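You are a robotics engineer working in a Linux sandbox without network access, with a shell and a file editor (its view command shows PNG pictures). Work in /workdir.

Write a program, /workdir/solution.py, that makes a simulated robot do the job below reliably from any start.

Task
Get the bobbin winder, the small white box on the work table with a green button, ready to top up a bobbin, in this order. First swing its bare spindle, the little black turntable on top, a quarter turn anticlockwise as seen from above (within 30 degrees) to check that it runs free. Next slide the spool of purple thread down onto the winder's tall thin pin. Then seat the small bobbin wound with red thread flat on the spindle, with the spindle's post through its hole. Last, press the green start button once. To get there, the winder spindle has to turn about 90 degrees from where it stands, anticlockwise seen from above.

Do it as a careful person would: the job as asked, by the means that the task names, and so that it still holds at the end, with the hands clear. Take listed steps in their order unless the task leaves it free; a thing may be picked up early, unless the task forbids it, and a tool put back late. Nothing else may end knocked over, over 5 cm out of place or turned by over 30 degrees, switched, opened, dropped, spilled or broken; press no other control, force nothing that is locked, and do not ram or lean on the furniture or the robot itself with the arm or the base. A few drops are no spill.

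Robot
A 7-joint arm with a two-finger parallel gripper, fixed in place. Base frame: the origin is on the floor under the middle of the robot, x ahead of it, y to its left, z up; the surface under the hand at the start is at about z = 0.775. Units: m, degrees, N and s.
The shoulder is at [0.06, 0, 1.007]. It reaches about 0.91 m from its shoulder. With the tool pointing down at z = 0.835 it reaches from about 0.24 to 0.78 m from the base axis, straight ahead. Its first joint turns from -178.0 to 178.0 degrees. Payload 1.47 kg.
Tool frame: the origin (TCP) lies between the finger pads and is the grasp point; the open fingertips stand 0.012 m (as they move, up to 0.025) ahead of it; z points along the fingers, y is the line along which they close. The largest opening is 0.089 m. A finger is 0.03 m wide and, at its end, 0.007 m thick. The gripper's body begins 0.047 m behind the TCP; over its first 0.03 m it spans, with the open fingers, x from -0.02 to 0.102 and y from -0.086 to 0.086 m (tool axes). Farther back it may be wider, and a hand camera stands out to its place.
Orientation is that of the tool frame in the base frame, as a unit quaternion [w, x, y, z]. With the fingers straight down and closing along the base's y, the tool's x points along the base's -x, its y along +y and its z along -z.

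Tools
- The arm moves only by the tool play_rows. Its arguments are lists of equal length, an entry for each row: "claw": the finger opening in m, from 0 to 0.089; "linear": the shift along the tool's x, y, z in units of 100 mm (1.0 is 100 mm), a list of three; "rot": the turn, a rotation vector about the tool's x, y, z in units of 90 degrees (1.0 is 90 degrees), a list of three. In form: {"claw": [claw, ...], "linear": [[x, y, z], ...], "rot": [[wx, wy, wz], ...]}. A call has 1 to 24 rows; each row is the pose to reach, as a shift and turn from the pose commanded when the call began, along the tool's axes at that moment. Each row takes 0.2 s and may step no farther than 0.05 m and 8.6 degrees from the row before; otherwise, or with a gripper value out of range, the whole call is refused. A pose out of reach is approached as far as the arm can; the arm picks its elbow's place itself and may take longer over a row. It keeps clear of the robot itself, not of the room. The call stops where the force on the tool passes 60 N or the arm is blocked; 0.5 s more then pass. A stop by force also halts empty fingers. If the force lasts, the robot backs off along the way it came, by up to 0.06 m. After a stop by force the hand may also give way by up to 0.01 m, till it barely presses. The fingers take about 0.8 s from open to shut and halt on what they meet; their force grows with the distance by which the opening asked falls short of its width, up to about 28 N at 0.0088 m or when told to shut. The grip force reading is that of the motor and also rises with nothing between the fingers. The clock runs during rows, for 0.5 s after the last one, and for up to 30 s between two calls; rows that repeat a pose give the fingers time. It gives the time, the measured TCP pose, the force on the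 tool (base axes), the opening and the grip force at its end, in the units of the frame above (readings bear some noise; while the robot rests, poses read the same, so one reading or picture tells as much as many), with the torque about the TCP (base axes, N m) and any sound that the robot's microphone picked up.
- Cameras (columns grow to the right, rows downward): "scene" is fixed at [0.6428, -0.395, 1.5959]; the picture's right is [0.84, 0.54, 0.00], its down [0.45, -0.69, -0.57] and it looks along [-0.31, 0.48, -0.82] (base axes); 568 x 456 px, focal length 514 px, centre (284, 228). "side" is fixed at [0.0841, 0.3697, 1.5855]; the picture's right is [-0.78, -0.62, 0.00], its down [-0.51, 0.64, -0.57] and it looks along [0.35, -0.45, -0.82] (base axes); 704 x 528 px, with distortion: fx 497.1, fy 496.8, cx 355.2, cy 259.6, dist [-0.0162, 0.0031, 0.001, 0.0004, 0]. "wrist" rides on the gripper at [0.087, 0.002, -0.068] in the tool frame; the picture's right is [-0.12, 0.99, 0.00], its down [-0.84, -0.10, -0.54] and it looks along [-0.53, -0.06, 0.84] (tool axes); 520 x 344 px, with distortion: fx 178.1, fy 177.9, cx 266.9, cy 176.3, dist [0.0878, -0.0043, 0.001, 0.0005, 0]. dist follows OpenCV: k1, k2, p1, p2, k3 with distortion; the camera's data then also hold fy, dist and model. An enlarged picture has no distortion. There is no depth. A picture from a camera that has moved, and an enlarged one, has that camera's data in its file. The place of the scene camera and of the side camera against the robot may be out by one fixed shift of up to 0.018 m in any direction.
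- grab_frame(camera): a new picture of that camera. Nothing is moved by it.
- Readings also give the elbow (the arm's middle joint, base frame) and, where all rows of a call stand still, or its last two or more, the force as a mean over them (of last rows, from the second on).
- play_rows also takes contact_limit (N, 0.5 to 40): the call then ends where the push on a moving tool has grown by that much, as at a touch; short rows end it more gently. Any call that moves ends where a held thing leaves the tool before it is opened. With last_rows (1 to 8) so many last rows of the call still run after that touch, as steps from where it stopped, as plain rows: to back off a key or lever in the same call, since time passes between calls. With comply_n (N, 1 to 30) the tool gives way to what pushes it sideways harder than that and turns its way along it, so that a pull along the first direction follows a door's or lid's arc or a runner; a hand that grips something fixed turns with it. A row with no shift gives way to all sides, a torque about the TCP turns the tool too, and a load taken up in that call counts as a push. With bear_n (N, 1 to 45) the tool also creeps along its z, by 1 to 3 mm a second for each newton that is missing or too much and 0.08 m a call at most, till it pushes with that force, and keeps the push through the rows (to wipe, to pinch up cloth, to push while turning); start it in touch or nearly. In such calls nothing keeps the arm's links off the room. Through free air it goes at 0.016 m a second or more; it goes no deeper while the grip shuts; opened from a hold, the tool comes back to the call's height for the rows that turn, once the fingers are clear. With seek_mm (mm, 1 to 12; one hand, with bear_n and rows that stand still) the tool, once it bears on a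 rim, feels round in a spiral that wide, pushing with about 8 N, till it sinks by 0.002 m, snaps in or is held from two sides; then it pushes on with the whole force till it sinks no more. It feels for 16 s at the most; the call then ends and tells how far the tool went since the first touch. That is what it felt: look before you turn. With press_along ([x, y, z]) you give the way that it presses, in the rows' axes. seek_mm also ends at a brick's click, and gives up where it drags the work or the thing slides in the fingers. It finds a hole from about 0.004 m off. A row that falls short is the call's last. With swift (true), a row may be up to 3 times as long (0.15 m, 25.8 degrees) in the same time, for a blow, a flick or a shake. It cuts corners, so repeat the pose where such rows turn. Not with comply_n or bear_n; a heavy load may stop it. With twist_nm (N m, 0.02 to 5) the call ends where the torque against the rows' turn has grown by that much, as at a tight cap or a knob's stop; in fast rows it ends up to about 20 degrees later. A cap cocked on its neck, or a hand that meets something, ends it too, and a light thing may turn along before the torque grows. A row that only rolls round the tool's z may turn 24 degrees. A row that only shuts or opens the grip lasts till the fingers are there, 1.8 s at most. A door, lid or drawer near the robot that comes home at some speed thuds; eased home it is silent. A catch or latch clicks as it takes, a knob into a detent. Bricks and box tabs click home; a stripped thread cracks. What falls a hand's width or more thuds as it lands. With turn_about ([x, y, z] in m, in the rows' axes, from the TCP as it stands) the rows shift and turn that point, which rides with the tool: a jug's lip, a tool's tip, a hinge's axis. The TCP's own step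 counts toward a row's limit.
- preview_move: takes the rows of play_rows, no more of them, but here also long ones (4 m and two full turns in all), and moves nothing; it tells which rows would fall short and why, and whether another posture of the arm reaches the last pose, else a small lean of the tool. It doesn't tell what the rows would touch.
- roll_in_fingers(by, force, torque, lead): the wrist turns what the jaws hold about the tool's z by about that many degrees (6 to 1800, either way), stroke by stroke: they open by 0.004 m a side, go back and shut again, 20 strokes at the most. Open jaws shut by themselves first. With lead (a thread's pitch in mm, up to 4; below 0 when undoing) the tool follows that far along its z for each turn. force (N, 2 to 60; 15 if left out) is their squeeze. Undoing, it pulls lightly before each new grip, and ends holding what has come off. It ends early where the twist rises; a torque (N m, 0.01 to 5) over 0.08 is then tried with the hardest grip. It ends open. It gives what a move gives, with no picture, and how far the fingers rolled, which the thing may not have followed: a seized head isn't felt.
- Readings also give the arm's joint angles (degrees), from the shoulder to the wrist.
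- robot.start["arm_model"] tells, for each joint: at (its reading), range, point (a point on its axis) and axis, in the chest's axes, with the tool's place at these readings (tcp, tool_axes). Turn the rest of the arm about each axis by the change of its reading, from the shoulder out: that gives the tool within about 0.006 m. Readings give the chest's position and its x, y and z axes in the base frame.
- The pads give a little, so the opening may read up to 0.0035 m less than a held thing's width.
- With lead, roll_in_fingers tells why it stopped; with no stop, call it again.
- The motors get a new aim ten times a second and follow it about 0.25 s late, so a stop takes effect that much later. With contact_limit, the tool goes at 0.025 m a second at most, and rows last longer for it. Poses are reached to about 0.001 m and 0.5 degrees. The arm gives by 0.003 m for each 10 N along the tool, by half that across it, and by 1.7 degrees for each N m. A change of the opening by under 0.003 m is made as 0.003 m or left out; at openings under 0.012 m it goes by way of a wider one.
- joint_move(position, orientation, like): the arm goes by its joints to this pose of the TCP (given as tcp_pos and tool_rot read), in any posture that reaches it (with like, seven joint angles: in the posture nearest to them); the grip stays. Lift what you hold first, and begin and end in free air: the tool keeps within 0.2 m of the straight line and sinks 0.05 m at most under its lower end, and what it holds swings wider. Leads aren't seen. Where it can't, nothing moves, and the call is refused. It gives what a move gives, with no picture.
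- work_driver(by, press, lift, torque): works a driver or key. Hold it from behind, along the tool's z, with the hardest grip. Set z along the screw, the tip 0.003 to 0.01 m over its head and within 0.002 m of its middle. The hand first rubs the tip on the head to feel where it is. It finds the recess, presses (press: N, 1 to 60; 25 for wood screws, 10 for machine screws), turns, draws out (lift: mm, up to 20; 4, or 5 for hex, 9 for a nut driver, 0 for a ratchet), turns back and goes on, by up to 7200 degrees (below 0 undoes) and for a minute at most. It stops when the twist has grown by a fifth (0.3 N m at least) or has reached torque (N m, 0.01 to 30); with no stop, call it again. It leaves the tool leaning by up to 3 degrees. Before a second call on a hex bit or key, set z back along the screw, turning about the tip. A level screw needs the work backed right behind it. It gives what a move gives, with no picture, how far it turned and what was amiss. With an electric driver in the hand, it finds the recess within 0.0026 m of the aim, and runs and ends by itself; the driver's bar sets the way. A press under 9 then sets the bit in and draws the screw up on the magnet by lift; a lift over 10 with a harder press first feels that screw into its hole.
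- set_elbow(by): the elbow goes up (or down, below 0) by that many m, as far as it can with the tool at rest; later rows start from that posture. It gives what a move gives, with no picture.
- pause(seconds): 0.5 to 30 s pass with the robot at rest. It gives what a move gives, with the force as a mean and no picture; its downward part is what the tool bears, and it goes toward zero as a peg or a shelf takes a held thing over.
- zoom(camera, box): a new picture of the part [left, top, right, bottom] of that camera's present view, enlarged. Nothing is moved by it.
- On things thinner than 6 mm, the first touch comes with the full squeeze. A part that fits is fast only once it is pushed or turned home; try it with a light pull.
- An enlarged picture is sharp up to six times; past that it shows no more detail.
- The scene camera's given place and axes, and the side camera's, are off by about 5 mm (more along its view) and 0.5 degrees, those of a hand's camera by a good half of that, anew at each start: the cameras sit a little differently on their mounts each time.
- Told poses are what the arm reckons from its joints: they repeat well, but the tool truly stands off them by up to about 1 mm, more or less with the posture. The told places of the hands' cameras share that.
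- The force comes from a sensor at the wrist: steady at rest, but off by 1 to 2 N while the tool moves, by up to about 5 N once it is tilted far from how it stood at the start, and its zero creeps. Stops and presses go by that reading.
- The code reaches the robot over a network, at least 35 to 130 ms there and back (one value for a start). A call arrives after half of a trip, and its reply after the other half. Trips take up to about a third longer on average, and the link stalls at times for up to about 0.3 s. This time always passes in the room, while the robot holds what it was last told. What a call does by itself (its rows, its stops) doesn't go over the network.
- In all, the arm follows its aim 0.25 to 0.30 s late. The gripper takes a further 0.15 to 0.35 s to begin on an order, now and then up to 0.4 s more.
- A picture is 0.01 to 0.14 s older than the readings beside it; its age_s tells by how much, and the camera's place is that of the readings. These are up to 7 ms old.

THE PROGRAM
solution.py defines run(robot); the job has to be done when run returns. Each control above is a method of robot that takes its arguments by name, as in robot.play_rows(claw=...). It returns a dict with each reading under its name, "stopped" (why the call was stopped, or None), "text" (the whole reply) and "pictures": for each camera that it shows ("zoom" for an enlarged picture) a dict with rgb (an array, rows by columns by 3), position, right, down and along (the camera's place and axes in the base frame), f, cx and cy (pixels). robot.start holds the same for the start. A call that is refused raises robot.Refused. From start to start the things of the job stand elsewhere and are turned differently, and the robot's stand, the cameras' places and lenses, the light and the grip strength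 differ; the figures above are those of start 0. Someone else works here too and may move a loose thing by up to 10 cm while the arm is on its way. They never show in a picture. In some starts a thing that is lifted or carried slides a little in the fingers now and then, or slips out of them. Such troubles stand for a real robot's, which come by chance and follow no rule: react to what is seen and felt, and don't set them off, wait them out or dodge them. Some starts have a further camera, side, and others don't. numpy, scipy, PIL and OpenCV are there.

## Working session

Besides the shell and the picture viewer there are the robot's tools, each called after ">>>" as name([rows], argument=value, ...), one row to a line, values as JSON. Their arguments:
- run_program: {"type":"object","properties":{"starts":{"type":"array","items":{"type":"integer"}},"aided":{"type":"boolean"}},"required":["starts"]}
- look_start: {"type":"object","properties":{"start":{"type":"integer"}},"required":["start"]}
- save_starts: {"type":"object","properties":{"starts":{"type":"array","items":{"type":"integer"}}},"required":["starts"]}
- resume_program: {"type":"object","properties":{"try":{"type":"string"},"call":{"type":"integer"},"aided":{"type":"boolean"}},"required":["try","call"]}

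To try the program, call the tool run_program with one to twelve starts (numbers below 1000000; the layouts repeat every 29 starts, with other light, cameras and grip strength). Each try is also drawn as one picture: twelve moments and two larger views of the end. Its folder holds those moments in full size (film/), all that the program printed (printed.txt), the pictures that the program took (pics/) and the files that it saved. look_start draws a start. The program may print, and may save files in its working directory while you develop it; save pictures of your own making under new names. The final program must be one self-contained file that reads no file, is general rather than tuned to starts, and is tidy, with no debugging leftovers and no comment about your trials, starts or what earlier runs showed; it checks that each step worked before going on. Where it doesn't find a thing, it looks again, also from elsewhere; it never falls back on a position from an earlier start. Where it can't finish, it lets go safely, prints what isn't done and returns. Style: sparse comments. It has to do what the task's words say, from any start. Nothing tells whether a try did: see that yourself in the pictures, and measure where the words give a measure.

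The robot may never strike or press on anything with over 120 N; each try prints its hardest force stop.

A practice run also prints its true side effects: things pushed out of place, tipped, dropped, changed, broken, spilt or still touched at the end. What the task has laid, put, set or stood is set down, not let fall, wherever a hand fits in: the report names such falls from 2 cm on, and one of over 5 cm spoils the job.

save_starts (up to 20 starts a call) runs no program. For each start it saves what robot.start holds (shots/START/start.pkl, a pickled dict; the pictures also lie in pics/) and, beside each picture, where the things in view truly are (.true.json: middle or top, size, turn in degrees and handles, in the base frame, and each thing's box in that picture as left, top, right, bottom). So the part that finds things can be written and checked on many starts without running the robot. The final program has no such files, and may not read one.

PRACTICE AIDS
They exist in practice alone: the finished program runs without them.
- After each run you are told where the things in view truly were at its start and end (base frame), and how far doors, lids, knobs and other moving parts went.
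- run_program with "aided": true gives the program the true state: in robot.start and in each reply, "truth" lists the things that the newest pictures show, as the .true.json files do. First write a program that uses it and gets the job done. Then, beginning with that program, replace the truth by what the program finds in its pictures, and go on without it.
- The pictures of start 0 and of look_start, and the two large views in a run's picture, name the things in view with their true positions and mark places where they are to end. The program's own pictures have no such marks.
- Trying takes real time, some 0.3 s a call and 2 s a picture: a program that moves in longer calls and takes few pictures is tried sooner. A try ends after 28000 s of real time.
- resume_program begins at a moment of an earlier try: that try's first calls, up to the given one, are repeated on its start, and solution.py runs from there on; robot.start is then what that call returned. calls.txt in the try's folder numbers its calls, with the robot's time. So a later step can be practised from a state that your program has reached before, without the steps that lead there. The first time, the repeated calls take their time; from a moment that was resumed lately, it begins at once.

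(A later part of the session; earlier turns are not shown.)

View /workdir/pics/m.png

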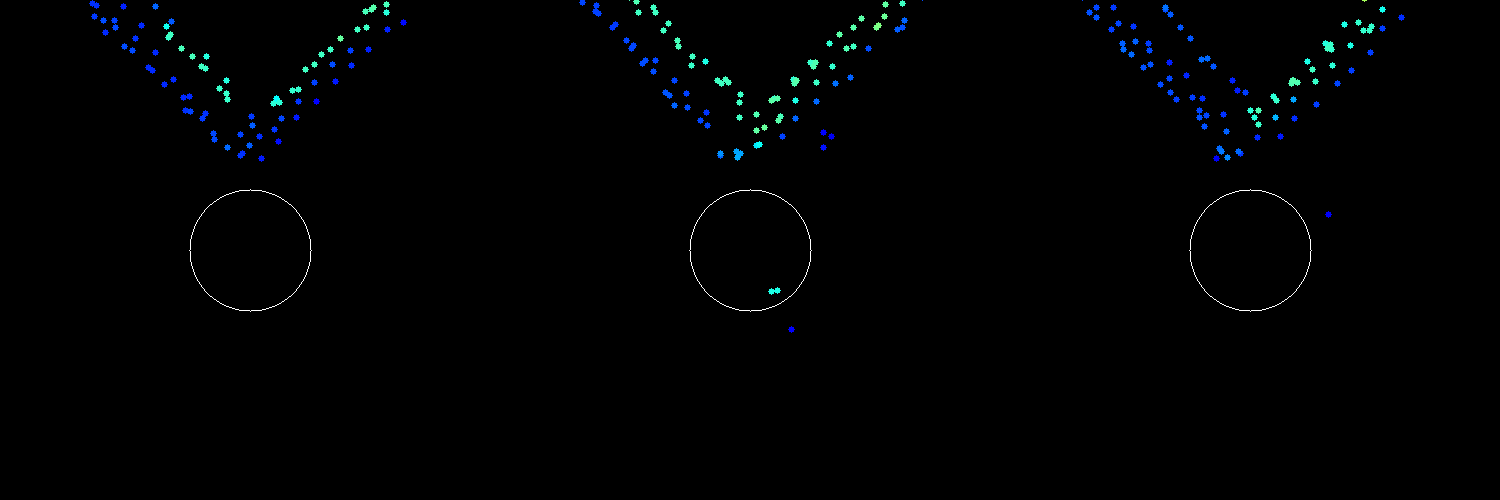

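```bash
cd /workdir && wc -l src/*.py && cat build.sh && cat src/a_vision.py
```

```text
  450 src/a_vision.py
  304 src/b_motion.py
  483 src/c_job.py
  145 src/z_trace.py
 1382 total
cd /workdir; if [ "$1" = final ]; then cat src/a_vision.py src/b_motion.py src/c_job.py > solution.py; else cat src/a_vision.py src/b_motion.py src/c_job.py src/z_trace.py $1 > solution.py; fi; python3 -c "import solution" && wc -l solution.py
"""Ready the bobbin winder: turn its spindle, put on the spool, seat the bobbin, press start."""
import heapq
import itertools
from collections import namedtuple
from contextlib import suppress
from functools import cached_property

import cv2
import numpy as np
from scipy.ndimage import distance_transform_edt
from scipy.optimize import least_squares
from scipy.spatial import cKDTree
from scipy.spatial.transform import Rotation

UP = np.array([0.0, 0.0, 1.0])
norm = np.linalg.norm

# A part has coloured drums and plain flanges (radius, from, to) on one axis, and rings (radius, at) in its end faces.
Part = namedtuple("Part", "name colour least_match radius half drums flanges rings", defaults=((), ()))
SPOOL = Part("purple spool", "purple", 0.34, 0.0152, 0.027, ((0.014, -0.0218, 0.0222), (0.0125, -0.0238, 0.0238)),
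             ((0.0145, 0.0238, 0.027), (0.01556, -0.027, -0.0238)), ((0.004, 0.027),))
BOBBIN = Part("red bobbin", "red", 0.5, 0.0102, 0.0059, ((0.00927, -0.00467, 0.00467),),
              ((0.01015, 0.00467, 0.0059), (0.01015, -0.0059, -0.00467)),
              ((0.00305, 0.0059), (0.00683, 0.0059), (0.00764, 0.0059), (0.00933, 0.00467)))
DISC = Part("spindle", "dark", 0.68, 0.012, 0.0, ((0.01187, -0.002, 0.0),))
BUTTON = Part("start button", "green", 0.55, 0.009, 0.0, ((0.00865, -0.005, 0.0),))

# Heights on the winder count from the top of the spindle's disc.
FOOT, DECK, BUTTON_TOP, POST_TOP, PIN_TOP = -0.0473, -0.0023, 0.003, 0.011, 0.0432
BUTTON_PLACE, PIN_PLACE = -0.027 - 0.045j, -0.095j
PIN_RADIUS = 0.0025
ROUGH_TABLE_HEIGHT = 0.775


class Failed(Exception):
    """A step cannot be done."""


class Hopeless(Failed):
    """Trying again would not help."""


def unit(v):
    return v / np.maximum(norm(v, axis=-1, keepdims=True), 1e-12)


def wrap(degrees):
    return (degrees + 180.0) % 360.0 - 180.0


def bearing(v):
    return np.degrees(np.arctan2(v[1], v[0]))


def towards(degrees):
    return np.array([np.cos(np.radians(degrees)), np.sin(np.radians(degrees)), 0.0])


def apart(a, b):
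    """Distance as seen from above."""
    return norm((a - b)[..., :2], axis=-1)


def frame_about(axis):
    x = unit(np.cross(np.eye(3)[np.argmin(np.abs(axis))], axis))
    return np.stack([x, np.cross(axis, x), axis], axis=1)


# ---------------------------------------------------------------- seeing

class Fix(namedtuple("Fix", "part centre axis view match")):
    """Where one view shows a part."""

    @property
    def tilt(self):
        return np.degrees(np.arccos(min(1.0, abs(self.axis[2]))))

    @property
    def floor(self):
        cos, sin, _ = towards(self.tilt)
        return self.centre[2] - self.part.half * cos - self.part.radius * sin

    def at_height(self, z):
        return self.view.meet(self.view.project(self.centre), z * UP)


class View:
    """A picture without distortion, with the pose of its camera."""

    def __init__(self, picture, cast=0.0):
        self.rgb = np.ascontiguousarray(picture["rgb"])
        self.cast = cast
        self.pos = np.array(picture["position"], float)
        self.rot = np.stack([picture["right"], picture["down"], picture["along"]], axis=1).astype(float)
        self.f = picture["f"]
        self.lens = np.array([[self.f, 0, picture["cx"] - 0.5],
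                              [0, picture.get("fy", self.f), picture["cy"] - 0.5], [0, 0, 1]])
        self.size = self.rgb.shape[1::-1]
        self.dist = np.array(picture.get("dist", np.zeros(5)), float)
        if self.dist.any():
            maps = cv2.initUndistortRectifyMap(self.lens, self.dist, None, self.lens, self.size, cv2.CV_32FC1)
            self.rgb = cv2.remap(np.maximum(self.rgb, 1), *maps, cv2.INTER_LINEAR)
        self.smooth = cv2.GaussianBlur(self.rgb.astype(np.float32), (0, 0), 0.9)

    def remount(self, tool, mount):
        """Shift and turn the camera by mount, given in the tool's axes."""
        self.pos = self.pos + tool @ mount[:3]
        self.rot = Rotation.from_rotvec(tool @ mount[3:]).as_matrix() @ self.rot

    def project(self, points):
        seen = (points - self.pos) @ self.rot @ self.lens.T
        return seen[..., :2] / seen[..., 2:]

    def rays(self, pixels):
        flat = (pixels - self.lens[:2, 2]) / np.diag(self.lens)[:2]
        return np.concatenate([flat, np.ones_like(flat[..., :1])], axis=-1) @ self.rot.T

    def meet(self, pixels, point, normal=UP):
        """Where the pixels' rays meet the plane through point."""
        rays = self.rays(pixels)
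        return self.pos + rays * np.expand_dims((point - self.pos) @ normal / (rays @ normal), -1)

    def scale(self, point):
        """Pixels for each metre at that point."""
        return self.f / ((point - self.pos) @ self.rot[:, 2])

    def sample(self, pixels):
        pixels = pixels.astype(np.float32)
        return cv2.remap(self.smooth, pixels[..., 0], pixels[..., 1], cv2.INTER_LINEAR,
                         borderMode=cv2.BORDER_REPLICATE)

    @cached_property
    def edge_maps(self):
        """For twelve directions and each pixel: the place and strength of the nearest edge that faces that way."""
        levels = np.sqrt(self.smooth + 5)
        slope = np.sqrt(((cv2.Sobel(levels, -1, 1, 0) + 1j * cv2.Sobel(levels, -1, 0, 1)) ** 2).sum(axis=2))
        peak, across = np.abs(slope), unit(np.stack([slope.real, slope.imag], axis=-1))
        grid = np.stack(np.meshgrid(*map(np.arange, self.size)), axis=-1)
        before, after = (cv2.remap(peak, np.float32(grid + side * across), None, cv2.INTER_LINEAR) for side in (-1, 1))
        offset = (after - before) / np.maximum(4 * peak - 2 * before - 2 * after, 1e-6)
        strength = np.minimum(peak / (6 * np.median(peak) + 0.8), 1.0)
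        edges = np.float32(np.dstack([grid + across * offset[..., None], strength]))
        crest = (peak > before) & (peak >= after) & (strength > 0.35)
        masks = [crest & (np.abs(across @ towards(angle)[:2]) > 0.93) for angle in range(0, 180, 15)]
        return np.array([(edges * mask[..., None])[tuple(distance_transform_edt(~mask, None, False, True))]
                         for mask in masks])

    def nearest_edges(self, pixels, across):
        """The way from each pixel to the nearest edge that faces across, and that edge's strength."""
        column, row = np.moveaxis(np.clip(np.round(pixels), 0, np.array(self.size) - 1).astype(int), -1, 0)
        found = self.edge_maps[np.round(bearing(across.T) / 15).astype(int) % 12, row, column]
        return found[..., :2] - pixels, found[..., 2]

    def tint(self, colour, rgb=None):
        """How strongly pixels show the colour; over 1 they count as having it."""
        r, g, b = np.moveaxis(np.log((self.smooth if rgb is None else rgb) + 10.0) - self.cast, -1, 0)
        if colour == "purple":
            return np.minimum.reduce([(r - g) / 0.09, (b - g) / 0.22, (b - r + 0.3) / 0.2])
        if colour == "red":
            return np.minimum((r - g) / 0.38, (r - b) / 0.3)
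        if colour == "green":
            return np.minimum((g - r) / 0.18, (g - b) / 0.07)
        return (np.log(np.median(self.smooth[::4, ::4]) + 10.0) - g - np.abs(g - r)) / 0.7


def colour_cast(picture):
    logs = np.log(picture["rgb"][::3, ::3].reshape(-1, 3) + 10.0)
    light = logs.mean(axis=1, keepdims=True)
    return np.median((logs - light)[light[:, 0] > np.median(light)], axis=0)


def blobs(mask):
    """The pixels of each connected patch."""
    count, labels, stats, _ = cv2.connectedComponentsWithStats(mask.astype(np.uint8))
    for label in range(1, count):
        left, top, width, height, area = stats[label]
        if area > 2:
            yield np.argwhere(labels[top:top + height, left:left + width] == label)[:, ::-1] + [left, top]


def first_drum(part, eye, rays):
    """Which drum or flange each ray meets first (or their count), and how far on; in the part's own axes."""
    a = (rays[:, :2] ** 2).sum(axis=1) + 1e-15
    b = rays[:, :2] @ eye[:2]
    entries = []
    for radius, low, high in part.drums + part.flanges:
        square = b * b - a * (eye[:2] @ eye[:2] - radius ** 2)
        root = np.sqrt(np.abs(square))
        ends = (np.array([[low], [high]]) - eye[2]) / (rays[:, 2] + 1e-15)
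        enter, leave = np.maximum((-b - root) / a, ends.min(axis=0)), np.minimum((root - b) / a, ends.max(axis=0))
        entries.append(np.where((square > 0) & (enter < leave), enter, np.inf))
    entries.append(np.full(len(rays), 1e9))
    return np.argmin(entries, axis=0), np.min(entries, axis=0)


def circle(radius, z, count=64):
    """Points and tangents."""
    ring = np.array([towards(angle) for angle in np.linspace(0, 360, count, endpoint=False)])
    return ring * radius + UP * z, np.cross(UP, ring)


def outline(part, eye):
    """Points, normals and weights of the edges in view, and which of them bound the colour; in the part's axes."""
    lines = []
    for radius, low, high in part.drums + part.flanges:
        heights = np.arange(low + 0.0007, high - 0.0005, 0.0015)[:, None]
        graze = np.degrees(np.arccos(radius / max(radius, norm(eye[:2]))))
        lines += [circle(radius, z) for z in (low, high)]
        lines += [(towards(bearing(eye) + side) * radius + UP * heights, UP + 0 * heights) for side in (-graze, graze)]
    solid = sum(len(line[0]) for line in lines)
    if abs(eye[2]) - part.half > 0.25 * norm(eye[:2]):
        lines += [circle(radius, np.copysign(z, eye[2]), 48) for radius, z in part.rings]
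    points, tangents = map(np.concatenate, zip(*lines))
    normals = unit(np.cross(tangents, points - eye))
    one, other = (first_drum(part, eye, points + normals * step - eye)[0] for step in (1e-4, -1e-4))
    ring = np.arange(len(points)) >= solid
    coloured_sides = np.where(ring, 0, (one < len(part.drums)).astype(int) + (other < len(part.drums)))
    normals[one < len(part.drums)] *= -1
    seen = ring | ((first_drum(part, eye, points - eye)[1] > 1 - 1e-4 / norm(eye)) & (coloured_sides < 2))
    return points[seen], normals[seen], np.where((one == other) & ~ring, 0.3, 1.0)[seen], coloured_sides[seen] == 1


def align(fix, spread):
    """Let many poses round the fix slide onto the picture's edges and take the best; size gives the range."""
    part, centre, axis, view, _ = fix
    frame, scale = frame_about(axis), view.scale(centre)
    points, normals, weights, border = outline(part, (view.pos - centre) @ frame)
    if border.sum() < 10 or not 100 < scale < 40000:
        return None
    points, normals = points @ frame.T, normals @ frame.T
    shifts = (frame_about(unit(centre - view.pos)) * [0.15 * part.radius, 0.15 * part.radius, 0.1 * view.f / scale]).T
    turns = frame.T[:2] * (0.12 if part.half else 0.0)
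    pixels = view.project(centre + points)
    *modes, across = ((view.project(centre + points + 1e-4 * motion) - pixels) / 1e-4
                      for motion in (*shifts, *np.cross(turns[:, None], points), normals))
    modes, across = np.array(modes), unit(across)
    slopes = (modes * across).sum(axis=2)
    poses = np.random.default_rng(0).normal(0, spread, (1 + int(200 * spread), 5))
    poses[0] = 0
    grain = max(0.00022 * scale, 0.7)
    for width in grain * np.geomspace(2 + 3 * spread, 1.5, 7):
        moved = pixels + np.tensordot(poses, modes, 1)
        gaps, strength = view.nearest_edges(moved, across)
        misses = (gaps * across).sum(axis=2)
        squares = 0.8 * misses ** 2 + 0.2 * (gaps ** 2).sum(axis=2)
        weighted = slopes * (weights * strength / (1 + squares / width ** 2) ** 2)[:, None]
        poses += np.linalg.solve(weighted @ slopes.T + np.eye(5), weighted @ misses[..., None])[..., 0]
    inside, outside = (np.clip(view.tint(part.colour, view.sample((moved + side * across)[:, border])), 0, 1)
                       for side in (-2.5 * grain, 2.5 * grain))
    match = strength * np.exp(-0.5 * squares / grain ** 2) @ weights / weights.sum()
    match = 0.75 * match + 0.25 * (inside - outside).mean(axis=1)
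    best = poses[match.argmax()]
    return Fix(part, centre + best[:3] @ shifts, unit(axis + np.cross(best[3:] @ turns, axis)), view, match.max())


def fit_patch(view, part, pixels, middle, axes, normal):
    """The pose in which the part's colour covers these pixels, or None. Of the axes, the first is the likeliest."""
    either_end = axes is None and part.half
    axes = axes or [UP] + [towards(angle) for angle in range(0, 180, 15) if either_end]
    extent = 2.2 * np.hypot(part.radius, part.half) * view.scale(middle)
    steps = np.linspace(-extent, extent, 96)
    grid = np.stack(np.meshgrid(steps, steps), axis=-1).reshape(-1, 2) + pixels.mean(axis=0)
    seen, rays = cKDTree(pixels).query(grid, distance_upper_bound=0.75)[0] < 1, view.rays(grid)

    def draw(fix):
        frame = frame_about(fix.axis)
        return first_drum(part, (view.pos - fix.centre) @ frame, rays @ frame)[0] < len(part.drums)

    def overlap(fix):
        drawn = draw(fix)
        return (drawn & seen).sum() / (1 + drawn.sum() + 2 * (seen & ~drawn).sum())

    def centred(axis):
        fix = Fix(part, middle, axis, view, 0.0)
        for _ in range(3):
            drawn = draw(fix)
            if drawn.any():
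                fix = fix._replace(centre=fix.centre + middle - view.meet(grid[drawn].mean(axis=0), middle, normal))
        return fix

    fixes = [centred(axes[0])] + sorted(map(centred, axes[1:]), key=overlap)[-3:]
    for spread in (1.2, 1.0, 0.6, 0.5, 0.2, 0.0):
        fixes += [fix._replace(axis=-fix.axis) for fix in fixes if either_end and spread in (1.0, 0.5)]
        fixes = sorted(filter(None, (align(fix, spread) for fix in fixes)),
                       key=lambda fix: -fix.match - 0.025 * fix.axis @ axes[0])[:3]
    return next((fix for fix in fixes if fix.match > part.least_match and overlap(fix) > 0.25), None)


def locate(view, part, near, within, axes=None, normal=UP, depth=0.06):
    """Find the part within that distance of near, and about as far away as the plane through near."""
    tint, reach = view.tint(part.colour), within + part.radius + part.half
    for level in (1.0, 0.6):
        patches = [(view.meet(pixels.mean(axis=0), near, normal), pixels) for pixels in blobs(tint > level)]
        patches = [(middle, pixels) for middle, pixels in patches
                   if norm(middle - near) < reach and 0.012 < patch_size(view, part, pixels, middle) < 2.6]
        for middle, pixels in sorted(patches, key=lambda patch: (norm(patch[0] - near) + 0.02) / len(patch[1]))[:5]:
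            fix = fit_patch(view, part, pixels, middle, axes, normal)
            if fix and abs((fix.centre - near) @ normal) < depth + 0.03 * norm(middle - view.pos):
                return fix
    return None


def patch_size(view, part, pixels, place):
    return len(pixels) / view.scale(place) ** 2 / (4 * part.radius * (part.half or part.radius))


def likely_places(view, part, height):
    """Lone patches of the part's colour and size in a wide view, the likeliest first."""
    tint = view.tint(part.colour, view.rgb)
    mask = view.tint(part.colour) > 0.6
    places = []
    for pixels in blobs(mask):
        place = view.meet(pixels.mean(axis=0), height * UP)
        if view.scale(place) < 0 or not 0.2 < norm(place[:2]) < 0.95:
            continue
        size = patch_size(view, part, pixels, place)
        left, top = np.maximum(pixels.mean(axis=0) - 0.03 * view.scale(place), 0).astype(int)
        side = int(0.06 * view.scale(place)) + 1
        alone = len(pixels) / max(len(pixels), mask[top:top + side, left:left + side].sum())
        strength = min(1.5, np.percentile(tint[pixels[:, 1], pixels[:, 0]], 80))
        if 0.08 < size < 2.6:
            places.append((alone * strength * min(1.0, size / 0.5, 1.3 / size), place))
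    return [place for score, place in sorted(places, key=lambda item: -item[0]) if score > 0.1]


def locate_pin(views, foot):
    """Where, round foot, the views show both flanks of an upright pin; None if they don't."""
    steps = np.arange(-0.005, 0.0051, 0.0002)
    places = foot + np.stack(np.meshgrid(steps, steps, [0.0]), axis=-1).reshape(-1, 3)
    heights = np.linspace(0.004, PIN_TOP - DECK - 0.003, 40)[:, None] * UP
    flanks = []
    for view, side in itertools.product(views, (-1, 1)):
        out = side * unit(np.cross(UP, foot - view.pos))
        inner, outer = (view.sample(view.project(places[:, None] + heights + out * (PIN_RADIUS + step)))
                        for step in (-0.0004, 0.0003))
        flanks.append(np.minimum(np.abs(np.log((inner + 10) / (outer + 10))).mean(axis=2), 0.15).mean(axis=1))
    contrast = np.exp(np.log(np.array(flanks) + 1e-4).mean(axis=0))
    if contrast.max() < 2.5 * np.median(contrast):
        return None
    return places[contrast > 0.9 * contrast.max()].mean(axis=0)


def solve_mount(fixes, tools):
    """From views of one point, how the hand camera sits off its told pose, and the point."""
    def misses(x):
        out = [x[3:6] / 0.003, x[6:9] / 0.005, x[9:] / 0.02]
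        for fix, tool in zip(fixes, tools):
            sight = Rotation.from_rotvec(tool @ x[6:9]).apply(fix.centre - fix.view.pos) * (1 + x[9])
            miss = fix.view.pos + tool @ x[3:6] + sight - x[:3]
            out.append(miss @ frame_about(unit(sight)) / [0.0002, 0.0002, 0.025 * sight @ sight])
        return np.concatenate(out)

    start = least_squares(misses, np.concatenate([fixes[0].centre, np.zeros(7)])).x
    solved = least_squares(misses, start, loss="soft_l1", f_scale=1.5).x
    return solved[3:9], solved[:3]


def sweep_heights(ref, others, table, lowest):
    """Plane-sweep stereo: the points in space that make the edges of the view ref."""
    def warp(image, view, z):
        plane = np.eye(3) + np.outer(ref.pos - view.pos, UP) / (z - ref.pos[2])
        return cv2.warpPerspective(image, view.lens @ view.rot.T @ plane @ ref.rot @ np.linalg.inv(ref.lens),
                                   ref.size, flags=cv2.INTER_LINEAR | cv2.WARP_INVERSE_MAP)

    def levels(view, gain=0.0):
        inside = cv2.erode(view.rgb.max(axis=2), np.ones((7, 7), np.uint8)) > 0
        logs = np.clip(80 * np.log(view.smooth / 20 + 1) + 25 + gain, 1, 255)
        return (logs * (inside | ~view.dist.any())[..., None]).astype(np.uint8)

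    base, images = levels(ref), []
    for view in others:
        laid = warp(levels(view), view, table)
        shared = (laid[..., 0] > 20) & (base[..., 0] > 20)
        images.append(levels(view, np.median(base[shared] - laid[shared].astype(float), axis=0) if shared.any() else 0))
    baseline = np.median([norm(view.pos - ref.pos) for view in others])
    heights = ref.pos[2] - 1 / np.arange(1 / (ref.pos[2] - lowest), 1 / 0.19, 0.8 / (ref.f * baseline))
    slope = cv2.morphologyEx(base, cv2.MORPH_GRADIENT, np.ones((3, 3), np.uint8)).max(axis=2)
    edge = (slope > 6) & (cv2.erode(base[..., 0], np.ones((5, 5), np.uint8), borderValue=0) > 0)
    costs = []
    for z in heights:
        each = [cv2.blur(np.minimum(cv2.transform(cv2.absdiff(warp(image, view, z), base), np.ones((1, 3))), 60) * 4,
                         (5, 5))[edge] for image, view in zip(images, others)]
        costs.append(np.sum(each, axis=0, dtype=np.int16) - np.max(each, axis=0))
    costs = np.array(costs)
    best, least = costs.argmin(axis=0), costs.min(axis=0)
    rival = np.where(np.abs(np.arange(len(heights))[:, None] - best) > 5, costs, 999).min(axis=0)
    sure = (rival > 1.2 * least + 18) & (least < 260) & (best > 0) & (best < len(heights) - 1)
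    below, above = (costs[np.clip(best + k, 0, len(costs) - 1), np.arange(len(best))] - least for k in (-1, 1))
    planes = np.full(edge.shape, -99, np.int16)
    planes[edge] = np.where(sure, np.round(8 * best + 4 * (below - above) / (below + above + 1e-6)), -99)
    cv2.filterSpeckles(planes, -99, 8, 10)
    rays = ref.rays(np.argwhere(planes >= 0)[:, ::-1].astype(float))
    z = np.interp(planes[planes >= 0] / 8, np.arange(len(heights)), heights)
    return ref.pos + rays * ((z - ref.pos[2]) / rays[:, 2])[:, None]


def stereo_points(views, table, lowest):
    """The points on which at least two of the views' sweeps agree."""
    clouds = [sweep_heights(ref, [view for view in views if view is not ref], table, lowest) for ref in views]
    pixel = (views[0].pos[2] - table) / views[0].f * np.array([1.5, 1.5, 4.0])
    trees = [cKDTree(cloud / pixel) for cloud in clouds]
    points = np.concatenate(clouds)
    votes = sum(np.isfinite(tree.query(points / pixel, distance_upper_bound=1.0)[0]).astype(int) for tree in trees)
    return points[votes >= 3]


class Eyes:
    """The robot's cameras."""

    def __init__(self, robot, arm):
        self.robot, self.arm = robot, arm
        self.first = {name: View(picture, colour_cast(picture)) for name, picture in robot.start["pictures"].items()}
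        self.names = sorted(self.first, key=lambda name: name == "wrist")
        self.first_tool = arm.pos, arm.rot
        self.lens_place = (self.first["wrist"].pos - arm.pos) @ arm.rot
        self.mount = np.zeros(6)

    def view(self, camera, picture):
        view = View(picture, self.first[camera].cast)
        if camera == "wrist":
            view.remount(self.arm.rot, self.mount)
        return view

    def whole(self, camera="wrist"):
        return self.view(camera, self.robot.grab_frame(camera=camera)["pictures"][camera])

    def close_up(self, point, radius, camera="wrist"):
        """An enlarged view of that much round the point, or None if it is out of the picture."""
        first = self.first[camera]
        if camera == "wrist":
            point = self.first_tool[0] + self.first_tool[1] @ ((point - self.arm.pos) @ self.arm.rot)
        seen = (point - first.pos) @ first.rot
        if seen[2] < 0.45 * norm(seen):
            return None
        middle = cv2.projectPoints(seen[None], np.zeros(3), np.zeros(3), first.lens, first.dist)[0].ravel()
        if (middle < 0).any() or (middle > first.size).any():
            return None
        half = np.array(first.size) * np.clip(radius * first.f / seen[2] / first.size[1], 1 / 12, 0.45)
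        middle = np.clip(middle, half, first.size - half)
        box = [int(round(edge)) for edge in (*(middle - half), *(middle + half))]
        return self.view(camera, self.robot.zoom(camera=camera, box=box)["pictures"]["zoom"])

    def look_for(self, part, near, within, camera="wrist", **options):
        view = self.close_up(near, within + 1.6 * np.hypot(part.radius, part.half), camera)
        return view and locate(view, part, near, within, **options)

    def look_again(self, part, centre, axes):
        """Find a part that should be just there, about along one of the axes."""
        sight = self.arm.pos + self.arm.rot @ self.lens_place - centre
        return self.look_for(part, centre, 0.008, axes=axes, normal=unit(sight), depth=0.02)
```

```bash
cd /workdir && cat src/b_motion.py
```

```text
# ---------------------------------------------------------------- moving

SHOULDER = np.array([0.06, 0.0, 1.007])
UPPER_ARM, FOREARM, WRIST, WRIST_OFFSET, ARM_RADIUS = 0.2977, 0.3512, 0.247, 0.076, 0.043
TIP, FINGER_HALF_WIDTH, WIDEST = 0.0255, 0.015, 0.089
TWISTS = range(-150, 151, 15)

Option = namedtuple("Option", "cost poses opening")


class Held(namedtuple("Held", "part centre axis")):
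    """A part between the fingers, in the tool's axes."""

    @classmethod
    def of(cls, fix, tool):
        axis = fix.axis @ tool.rot
        axis = unit(axis * ([0, 1, 0] if abs(axis[1]) > 0.7 else [1, 0, 1]))
        return cls(fix.part, (fix.centre - tool.pos) @ tool.rot * [1, 0, 1], axis)

    @property
    def width(self):
        return 2 * (self.part.half if self.axis[1] else self.part.radius)

    @property
    def up(self):
        return -self.axis if self.axis[2] > 0 else self.axis

    @property
    def foot(self):
        return self.centre - self.part.half * self.up

    @property
    def lean(self):
        """The tool's lean at which the part stands upright."""
        return 90.0 if self.axis[1] else bearing([-self.up[2], self.up[0]])

    @property
    def can_stand(self):
        return -42 < self.lean < 62

    @property
    def fits_peg(self):
        """Whether it can go onto a peg like this: not seen end on, and with the fingertips hardly below it."""
        return -42 < self.lean < 32 and (self.foot - TIP * UP) @ self.up + FINGER_HALF_WIDTH * abs(self.up[0]) < 0.006


class Pose(namedtuple("Pose", "pos heading lean")):
    """A tool pose with level jaws: heading points to the camera's side, and lean lifts that side."""

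    @classmethod
    def at(cls, point, twist, lean=0.0, offset=(0.0, 0.0, 0.0)):
        """The pose that puts the tool's point offset on point, headed twist away from the arm's direction."""
        pose = cls(point, bearing(point - SHOULDER) + twist, lean)
        return pose.moved(-pose.rot @ offset)

    @property
    def rot(self):
        (x, y, _), (cos, sin, _) = towards(self.heading), towards(self.lean)
        return np.array([[x * cos, y, x * sin], [y * cos, -x, y * sin], [sin, 0.0, -cos]])

    def moved(self, shift):
        return self._replace(pos=self.pos + shift)

    def back(self, distance):
        return self.moved(-distance * self.rot[:, 2])

    def between(self, other, share):
        return Pose(*(mine + (theirs - mine) * share for mine, theirs in zip(self, other)))

    def way_to(self, other):
        """The length of a move, with turns counted as lengths."""
        return max(norm(other.pos - self.pos), 0.004 * np.hypot(other.heading - self.heading, other.lean - self.lean))


class Arm:
    def __init__(self, robot):
        self.robot = robot
        self.claw = WIDEST
        self.held = None
        self.read(robot.start)

    def read(self, reply):
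        self.reply = reply
        self.pos = np.array(reply["tcp_pos"])
        self.rot = Rotation.from_quat(np.roll(reply["tool_rot"], -1)).as_matrix()
        self.width = reply["grip_width"]
        self.force = np.array(reply.get("mean force", reply["wrist_force"]))
        roughly = bearing(self.pos - SHOULDER) - reply["joint angles"][6]
        self.pose = Pose(self.pos, roughly + wrap(bearing(self.rot[:, 1]) + 90 - roughly),
                         bearing([-self.rot[2, 2], self.rot[2, 0]]))
        if self.held and ("left the tool" in str(reply["stopped"]) or self.width < self.claw + 0.002):
            name, self.held = self.held.part.name, None
            raise Failed(f"the {name} slipped out of the fingers")

    def rows(self, poses, pos, rot):
        turns = [np.zeros(3)]
        for pose in poses:
            turn = Rotation.from_matrix(rot.T @ pose.rot).as_rotvec(degrees=True) / 90
            turns.append(min(turn, turn - 4 * unit(turn), key=lambda same: norm(same - turns[-1])))
        return {"claw": [self.claw] * len(poses), "linear": [((pose.pos - pos) @ rot * 10).tolist() for pose in poses],
                "rot": [turn.tolist() for turn in turns[1:]]}

    def can_follow(self, poses):
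        stops = [self.pose] + poses
        rows = [a.between(b, share) for a, b in zip(stops, stops[1:])
                for share in np.linspace(0, 1, 2 + int(a.way_to(b) / 0.3))[1:]]
        try:
            return "fall short" not in self.robot.preview_move(**self.rows(rows, self.pos, self.rot))["text"]
        except self.robot.Refused:
            return False

    def try_move(self, goal, stride=None, **options):
        """Move in a straight line, easing in and out; tells whether the arm got there."""
        stride = stride or (0.022 if self.held else 0.03)
        count = int(1.5 * self.pose.way_to(goal) / stride) + 2
        poses = [self.pose.between(goal, t * t * (3 - 2 * t)) for t in np.arange(1, count + 1) / count] + [goal]
        base = self.pos, self.rot
        for first in range(0, len(poses), 24):
            chunk = poses[first:first + 24]
            self.read(self.robot.play_rows(**self.rows(chunk, *base), **options))
            if self.reply["stopped"]:
                return False
            base = chunk[-1].pos, chunk[-1].rot
        return self.pose.way_to(goal) < 0.015

    def move(self, goal, stride=None, **options):
        if not self.try_move(goal, stride, **options):
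            raise Failed(f"the arm did not get there ({self.reply['stopped'] or 'out of reach'})")

    def shift(self, *shifts):
        """Small shifts from the pose last commanded, which keeps up any push; then a rest."""
        linear = [(shift @ self.rot * 10).tolist() for shift in shifts + shifts[-1:] * 2]
        self.read(self.robot.play_rows(claw=[self.claw] * len(linear), linear=linear, rot=[[0, 0, 0]] * len(linear)))

    def grip(self, opening):
        if abs(opening - self.claw) > 1e-4:
            self.claw = float(opening)
            self.shift(np.zeros(3))

    def relax(self, rest):
        """Give way upward, then sideways, till the force is about back at rest."""
        for attempt in range(12):
            push = self.force - rest
            if push[2] > 2:
                self.shift(UP * max(0.0012, 0.0003 * push[2]))
            elif norm(push[:2]) > 0.9 and attempt < 8:
                aside = 0.00015 * push * [1, 1, 0]
                self.shift(aside - 0.0015 * UP, aside)

    def raise_elbow(self):
        """Put an elbow that has drifted aside back over the line from shoulder to wrist."""
        aside = towards(bearing(self.pose.back(WRIST).pos - SHOULDER) + 90)
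        if abs((self.reply["elbow"] - SHOULDER) @ aside) > 0.05 and abs(self.reply["joint angles"][6]) < 135:
            self.read(self.robot.set_elbow(by=0.2))

    def settle(self, point, offset, tolerance, detour=0.0):
        """Bring the tool's point offset to point. The arm drops tiny steps, but not those made by a detour."""
        for attempt in range(14 if detour else 3):
            miss = point - self.pos - self.rot @ offset
            if norm(miss[:2]) < tolerance * (1 + attempt / 12) and abs(miss[2]) < 0.001:
                break
            out = 0.75 * miss + detour * towards(self.pose.heading + 45 + 90 * attempt)
            self.shift(out, 0.75 * miss)


def hand_boxes(opening, held):
    """The hand as rounded boxes in the tool's axes: middles, half sizes of their cores, radii and wanted gaps."""
    half = opening / 2
    boxes = [(-FINGER_HALF_WIDTH, FINGER_HALF_WIDTH, half + 0.007, TIP - 0.016, TIP, 0.0, 0.004),
             (-0.016, 0.016, half + 0.015, TIP - 0.04, TIP - 0.009, 0.0, 0.005),
             (-0.016, 0.016, half + 0.034, -0.047, TIP - 0.04, 0.005, 0.008),
             (-0.009, 0.009, 0.062 + 0.27 * opening, -0.085, -0.036, 0.005, 0.012),
             (-0.031, 0.035, 0.053, -0.12, -0.045, 0.012, 0.016),
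             (-0.039, 0.039, 0.053, -0.19, -0.08, 0.02, 0.016),
             (-0.058, -0.02, 0.018, -0.12, -0.079, 0.0, 0.016),
             (0.07, 0.104, 0.018, -0.08, -0.057, 0.0, 0.018),
             (0.035, 0.115, 0.018, -0.13, -0.07, 0.0, 0.018),
             (-0.042, 0.042, 0.042, -0.31, -0.12, 0.042, 0.022)]
    if held:
        x, y, z = held.part.half * np.abs(held.axis) + held.part.radius * np.sqrt(1.0001 - held.axis ** 2)
        boxes.append((held.centre[0] - x, held.centre[0] + x, y, held.centre[2] - z, held.centre[2] + z, 0.0, 0.004))
    x0, x1, y, z0, z1, radii, gaps = np.array(boxes).T
    cores = np.stack([x1 - x0, 2 * y, z1 - z0], axis=1) / 2 - radii[:, None]
    return np.stack([x0 + x1, 0 * y, z0 + z1], axis=1) / 2, cores, radii, gaps


def arm_links(pose):
    """The axes of wrist and forearm with the elbow up, or None for a pose that the arm can hardly take."""
    along = pose.rot[:, 2]
    wrist = head = pose.back(WRIST).pos
    forearm = outward = unit((head - SHOULDER) * [1, 1, 0])
    for _ in range(3):
        hinge = unit(np.cross(forearm, along))
        wrist = head + WRIST_OFFSET * np.cross(hinge, along)
        line, reach = unit(wrist - SHOULDER), norm(wrist - SHOULDER)
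        cosine = (reach ** 2 + FOREARM ** 2 - UPPER_ARM ** 2) / (2 * reach * FOREARM)
        cos, sin, _ = towards(np.degrees(np.arccos(min(1.0, cosine))) + 12.75)
        forearm = cos * line - sin * unit(UP - line[2] * line)
    if not 0.2 < reach < 0.64 or forearm @ along > 0.95 or hinge @ np.cross(UP, outward) < -0.5:
        return None
    return [(wrist - 0.04 * hinge, wrist + 0.04 * hinge), (wrist, wrist - 0.3 * forearm)]


def distance_to_line(points, one, other):
    share = np.clip((points - one) @ (other - one) / ((other - one) @ (other - one)), 0, 1)
    return norm(points - one - share[:, None] * (other - one), axis=1).min(initial=1.0)


def solidify(points, table, cell):
    """Thin the points out, and take all that isn't high up as solid down to the table."""
    high = points[:, 2] > table + 0.23
    keys = np.round(points / cell).astype(int)
    keys[~high, 2] = 0
    order = np.argsort(-points[:, 2])
    kept = order[np.unique(keys[order], axis=0, return_index=True)[1]]
    below = (points[kept[~high[kept]]] - np.arange(0.015, 0.23, 0.015)[:, None, None] * UP).reshape(-1, 3)
    return np.concatenate([points[kept], below[below[:, 2] > table + 0.01]])


class Room:
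    """What is in the hand's way: the table top and points on the things above it."""

    def __init__(self, table, points):
        self.table, self.points = table, points

    def without(self, fix):
        """The room less that part and whatever it stands on."""
        offsets = (self.points - fix.centre) * [1, 1, 0.6]
        along = offsets @ fix.axis
        across = norm(offsets - np.outer(along, fix.axis), axis=1)
        own = (np.abs(along) < fix.part.half + 0.005) & (across < 1.4 * fix.part.radius)
        under = (self.points[:, 2] < fix.floor + 0.005) & (apart(self.points, fix.centre) < 0.06)
        return Room(self.table, self.points[~own & ~under])

    def hides(self, point, eye, beyond=0.0):
        return distance_to_line(self.points[apart(self.points, point) > beyond], eye, point) < 0.008

    def clearance(self, pose, opening, held=None, margin=0.0):
        """The least gap round hand and arm, as a share of the gap that is wanted there."""
        links = arm_links(pose)
        if links is None:
            return 0.0
        middles, cores, radii, gaps = hand_boxes(opening, held)
        rot = pose.rot
        free = 2 * (pose.pos[2] + middles @ rot[2] - cores @ np.abs(rot[2]) - radii - self.table)
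        if not margin:
            free[0] = 1.0
        local = (self.points - pose.pos) @ rot
        local = local[(np.abs(local - [0.025, 0.0, -0.125]) < [0.135, 0.13, 0.22]).all(axis=1)]
        outside = np.maximum(np.abs(local[:, None] - middles) - cores, 0)
        free = np.minimum(free, np.sqrt(np.einsum("ijk,ijk->ij", outside, outside).min(axis=0, initial=1.0)) - radii)
        lowest = min(end[2] for link in links for end in link)
        tall = self.points[self.points[:, 2] > lowest - 0.12]
        round_arm = min(lowest - self.table, *(distance_to_line(tall, *link) for link in links)) - ARM_RADIUS
        return min((free / (gaps + margin)).min(), round_arm / (0.045 + margin))

    def ranked(self, options, held):
        """The options that have room, by their cost and their lack of room."""
        heap = [(option.cost, index, False) for index, option in enumerate(options)]
        heapq.heapify(heap)
        while heap:
            cost, index, checked = heapq.heappop(heap)
            if checked:
                yield options[index]
                continue
            room = 1.5
            for pose in reversed(options[index].poses):
                room = min(room, self.clearance(pose, options[index].opening, held)) if room > 0.3 else room
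            if room > 0.3:
                heapq.heappush(heap, (cost + 3 * (1.5 / room - 1), index, True))

    def route(self, start, goal, opening, held):
        """A short free way with up to two corners, or None; a held part is kept low."""
        def room_at(pose):
            return self.clearance(pose, opening, held, margin=0.01)

        def free(i, j):
            if (i, j) not in known:
                count = int(stops[i].way_to(stops[j]) / 0.018) + 1
                spread = sorted(range(1, count), key=lambda k: -(k & -k))
                known[i, j] = all(room_at(stops[i].between(stops[j], k / count)) >= need for k in spread)
            return known[i, j]

        def cost(a, b):
            height = (a.pos[2] + b.pos[2]) / 2 - self.table
            return (a.way_to(b) + norm(a.pos - b.pos) + 0.05 * (a is not b)) * (height if held else 1.0)

        need, known, stops = max(0.05, min(1.0, 0.85 * room_at(start), 0.85 * room_at(goal))), {}, [start, goal]
        if free(0, 1):
            return [goal]
        asides = [np.zeros(3)] + [0.11 * towards(bearing(goal.pos) + angle) for angle in range(0, 360, 90)]
        heights = (max(start.pos[2], goal.pos[2]), self.table + 0.22, self.table + 0.33, self.table + 0.45)
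        for share, aside, z, end in itertools.product((0.0, 0.5, 1.0), asides, heights, (start, goal)):
            via = end._replace(pos=start.between(goal, share).pos * [1, 1, 0] + aside * (1 + (share == 0.5)) + z * UP)
            if abs(via.heading - bearing(via.pos - SHOULDER)) < 168 and room_at(via) >= need:
                stops.append(via)
        pairs = sorted(itertools.product(range(len(stops)), repeat=2), key=lambda pair: (
            cost(start, stops[pair[0]]) + cost(stops[pair[0]], stops[pair[1]]) + cost(stops[pair[1]], goal)))
        for i, j in pairs:
            if free(0, i) and free(j, 1) and free(i, j):
                return [stops[k] for k in dict.fromkeys((i, j)) if k > 1] + [goal]
        return None
```

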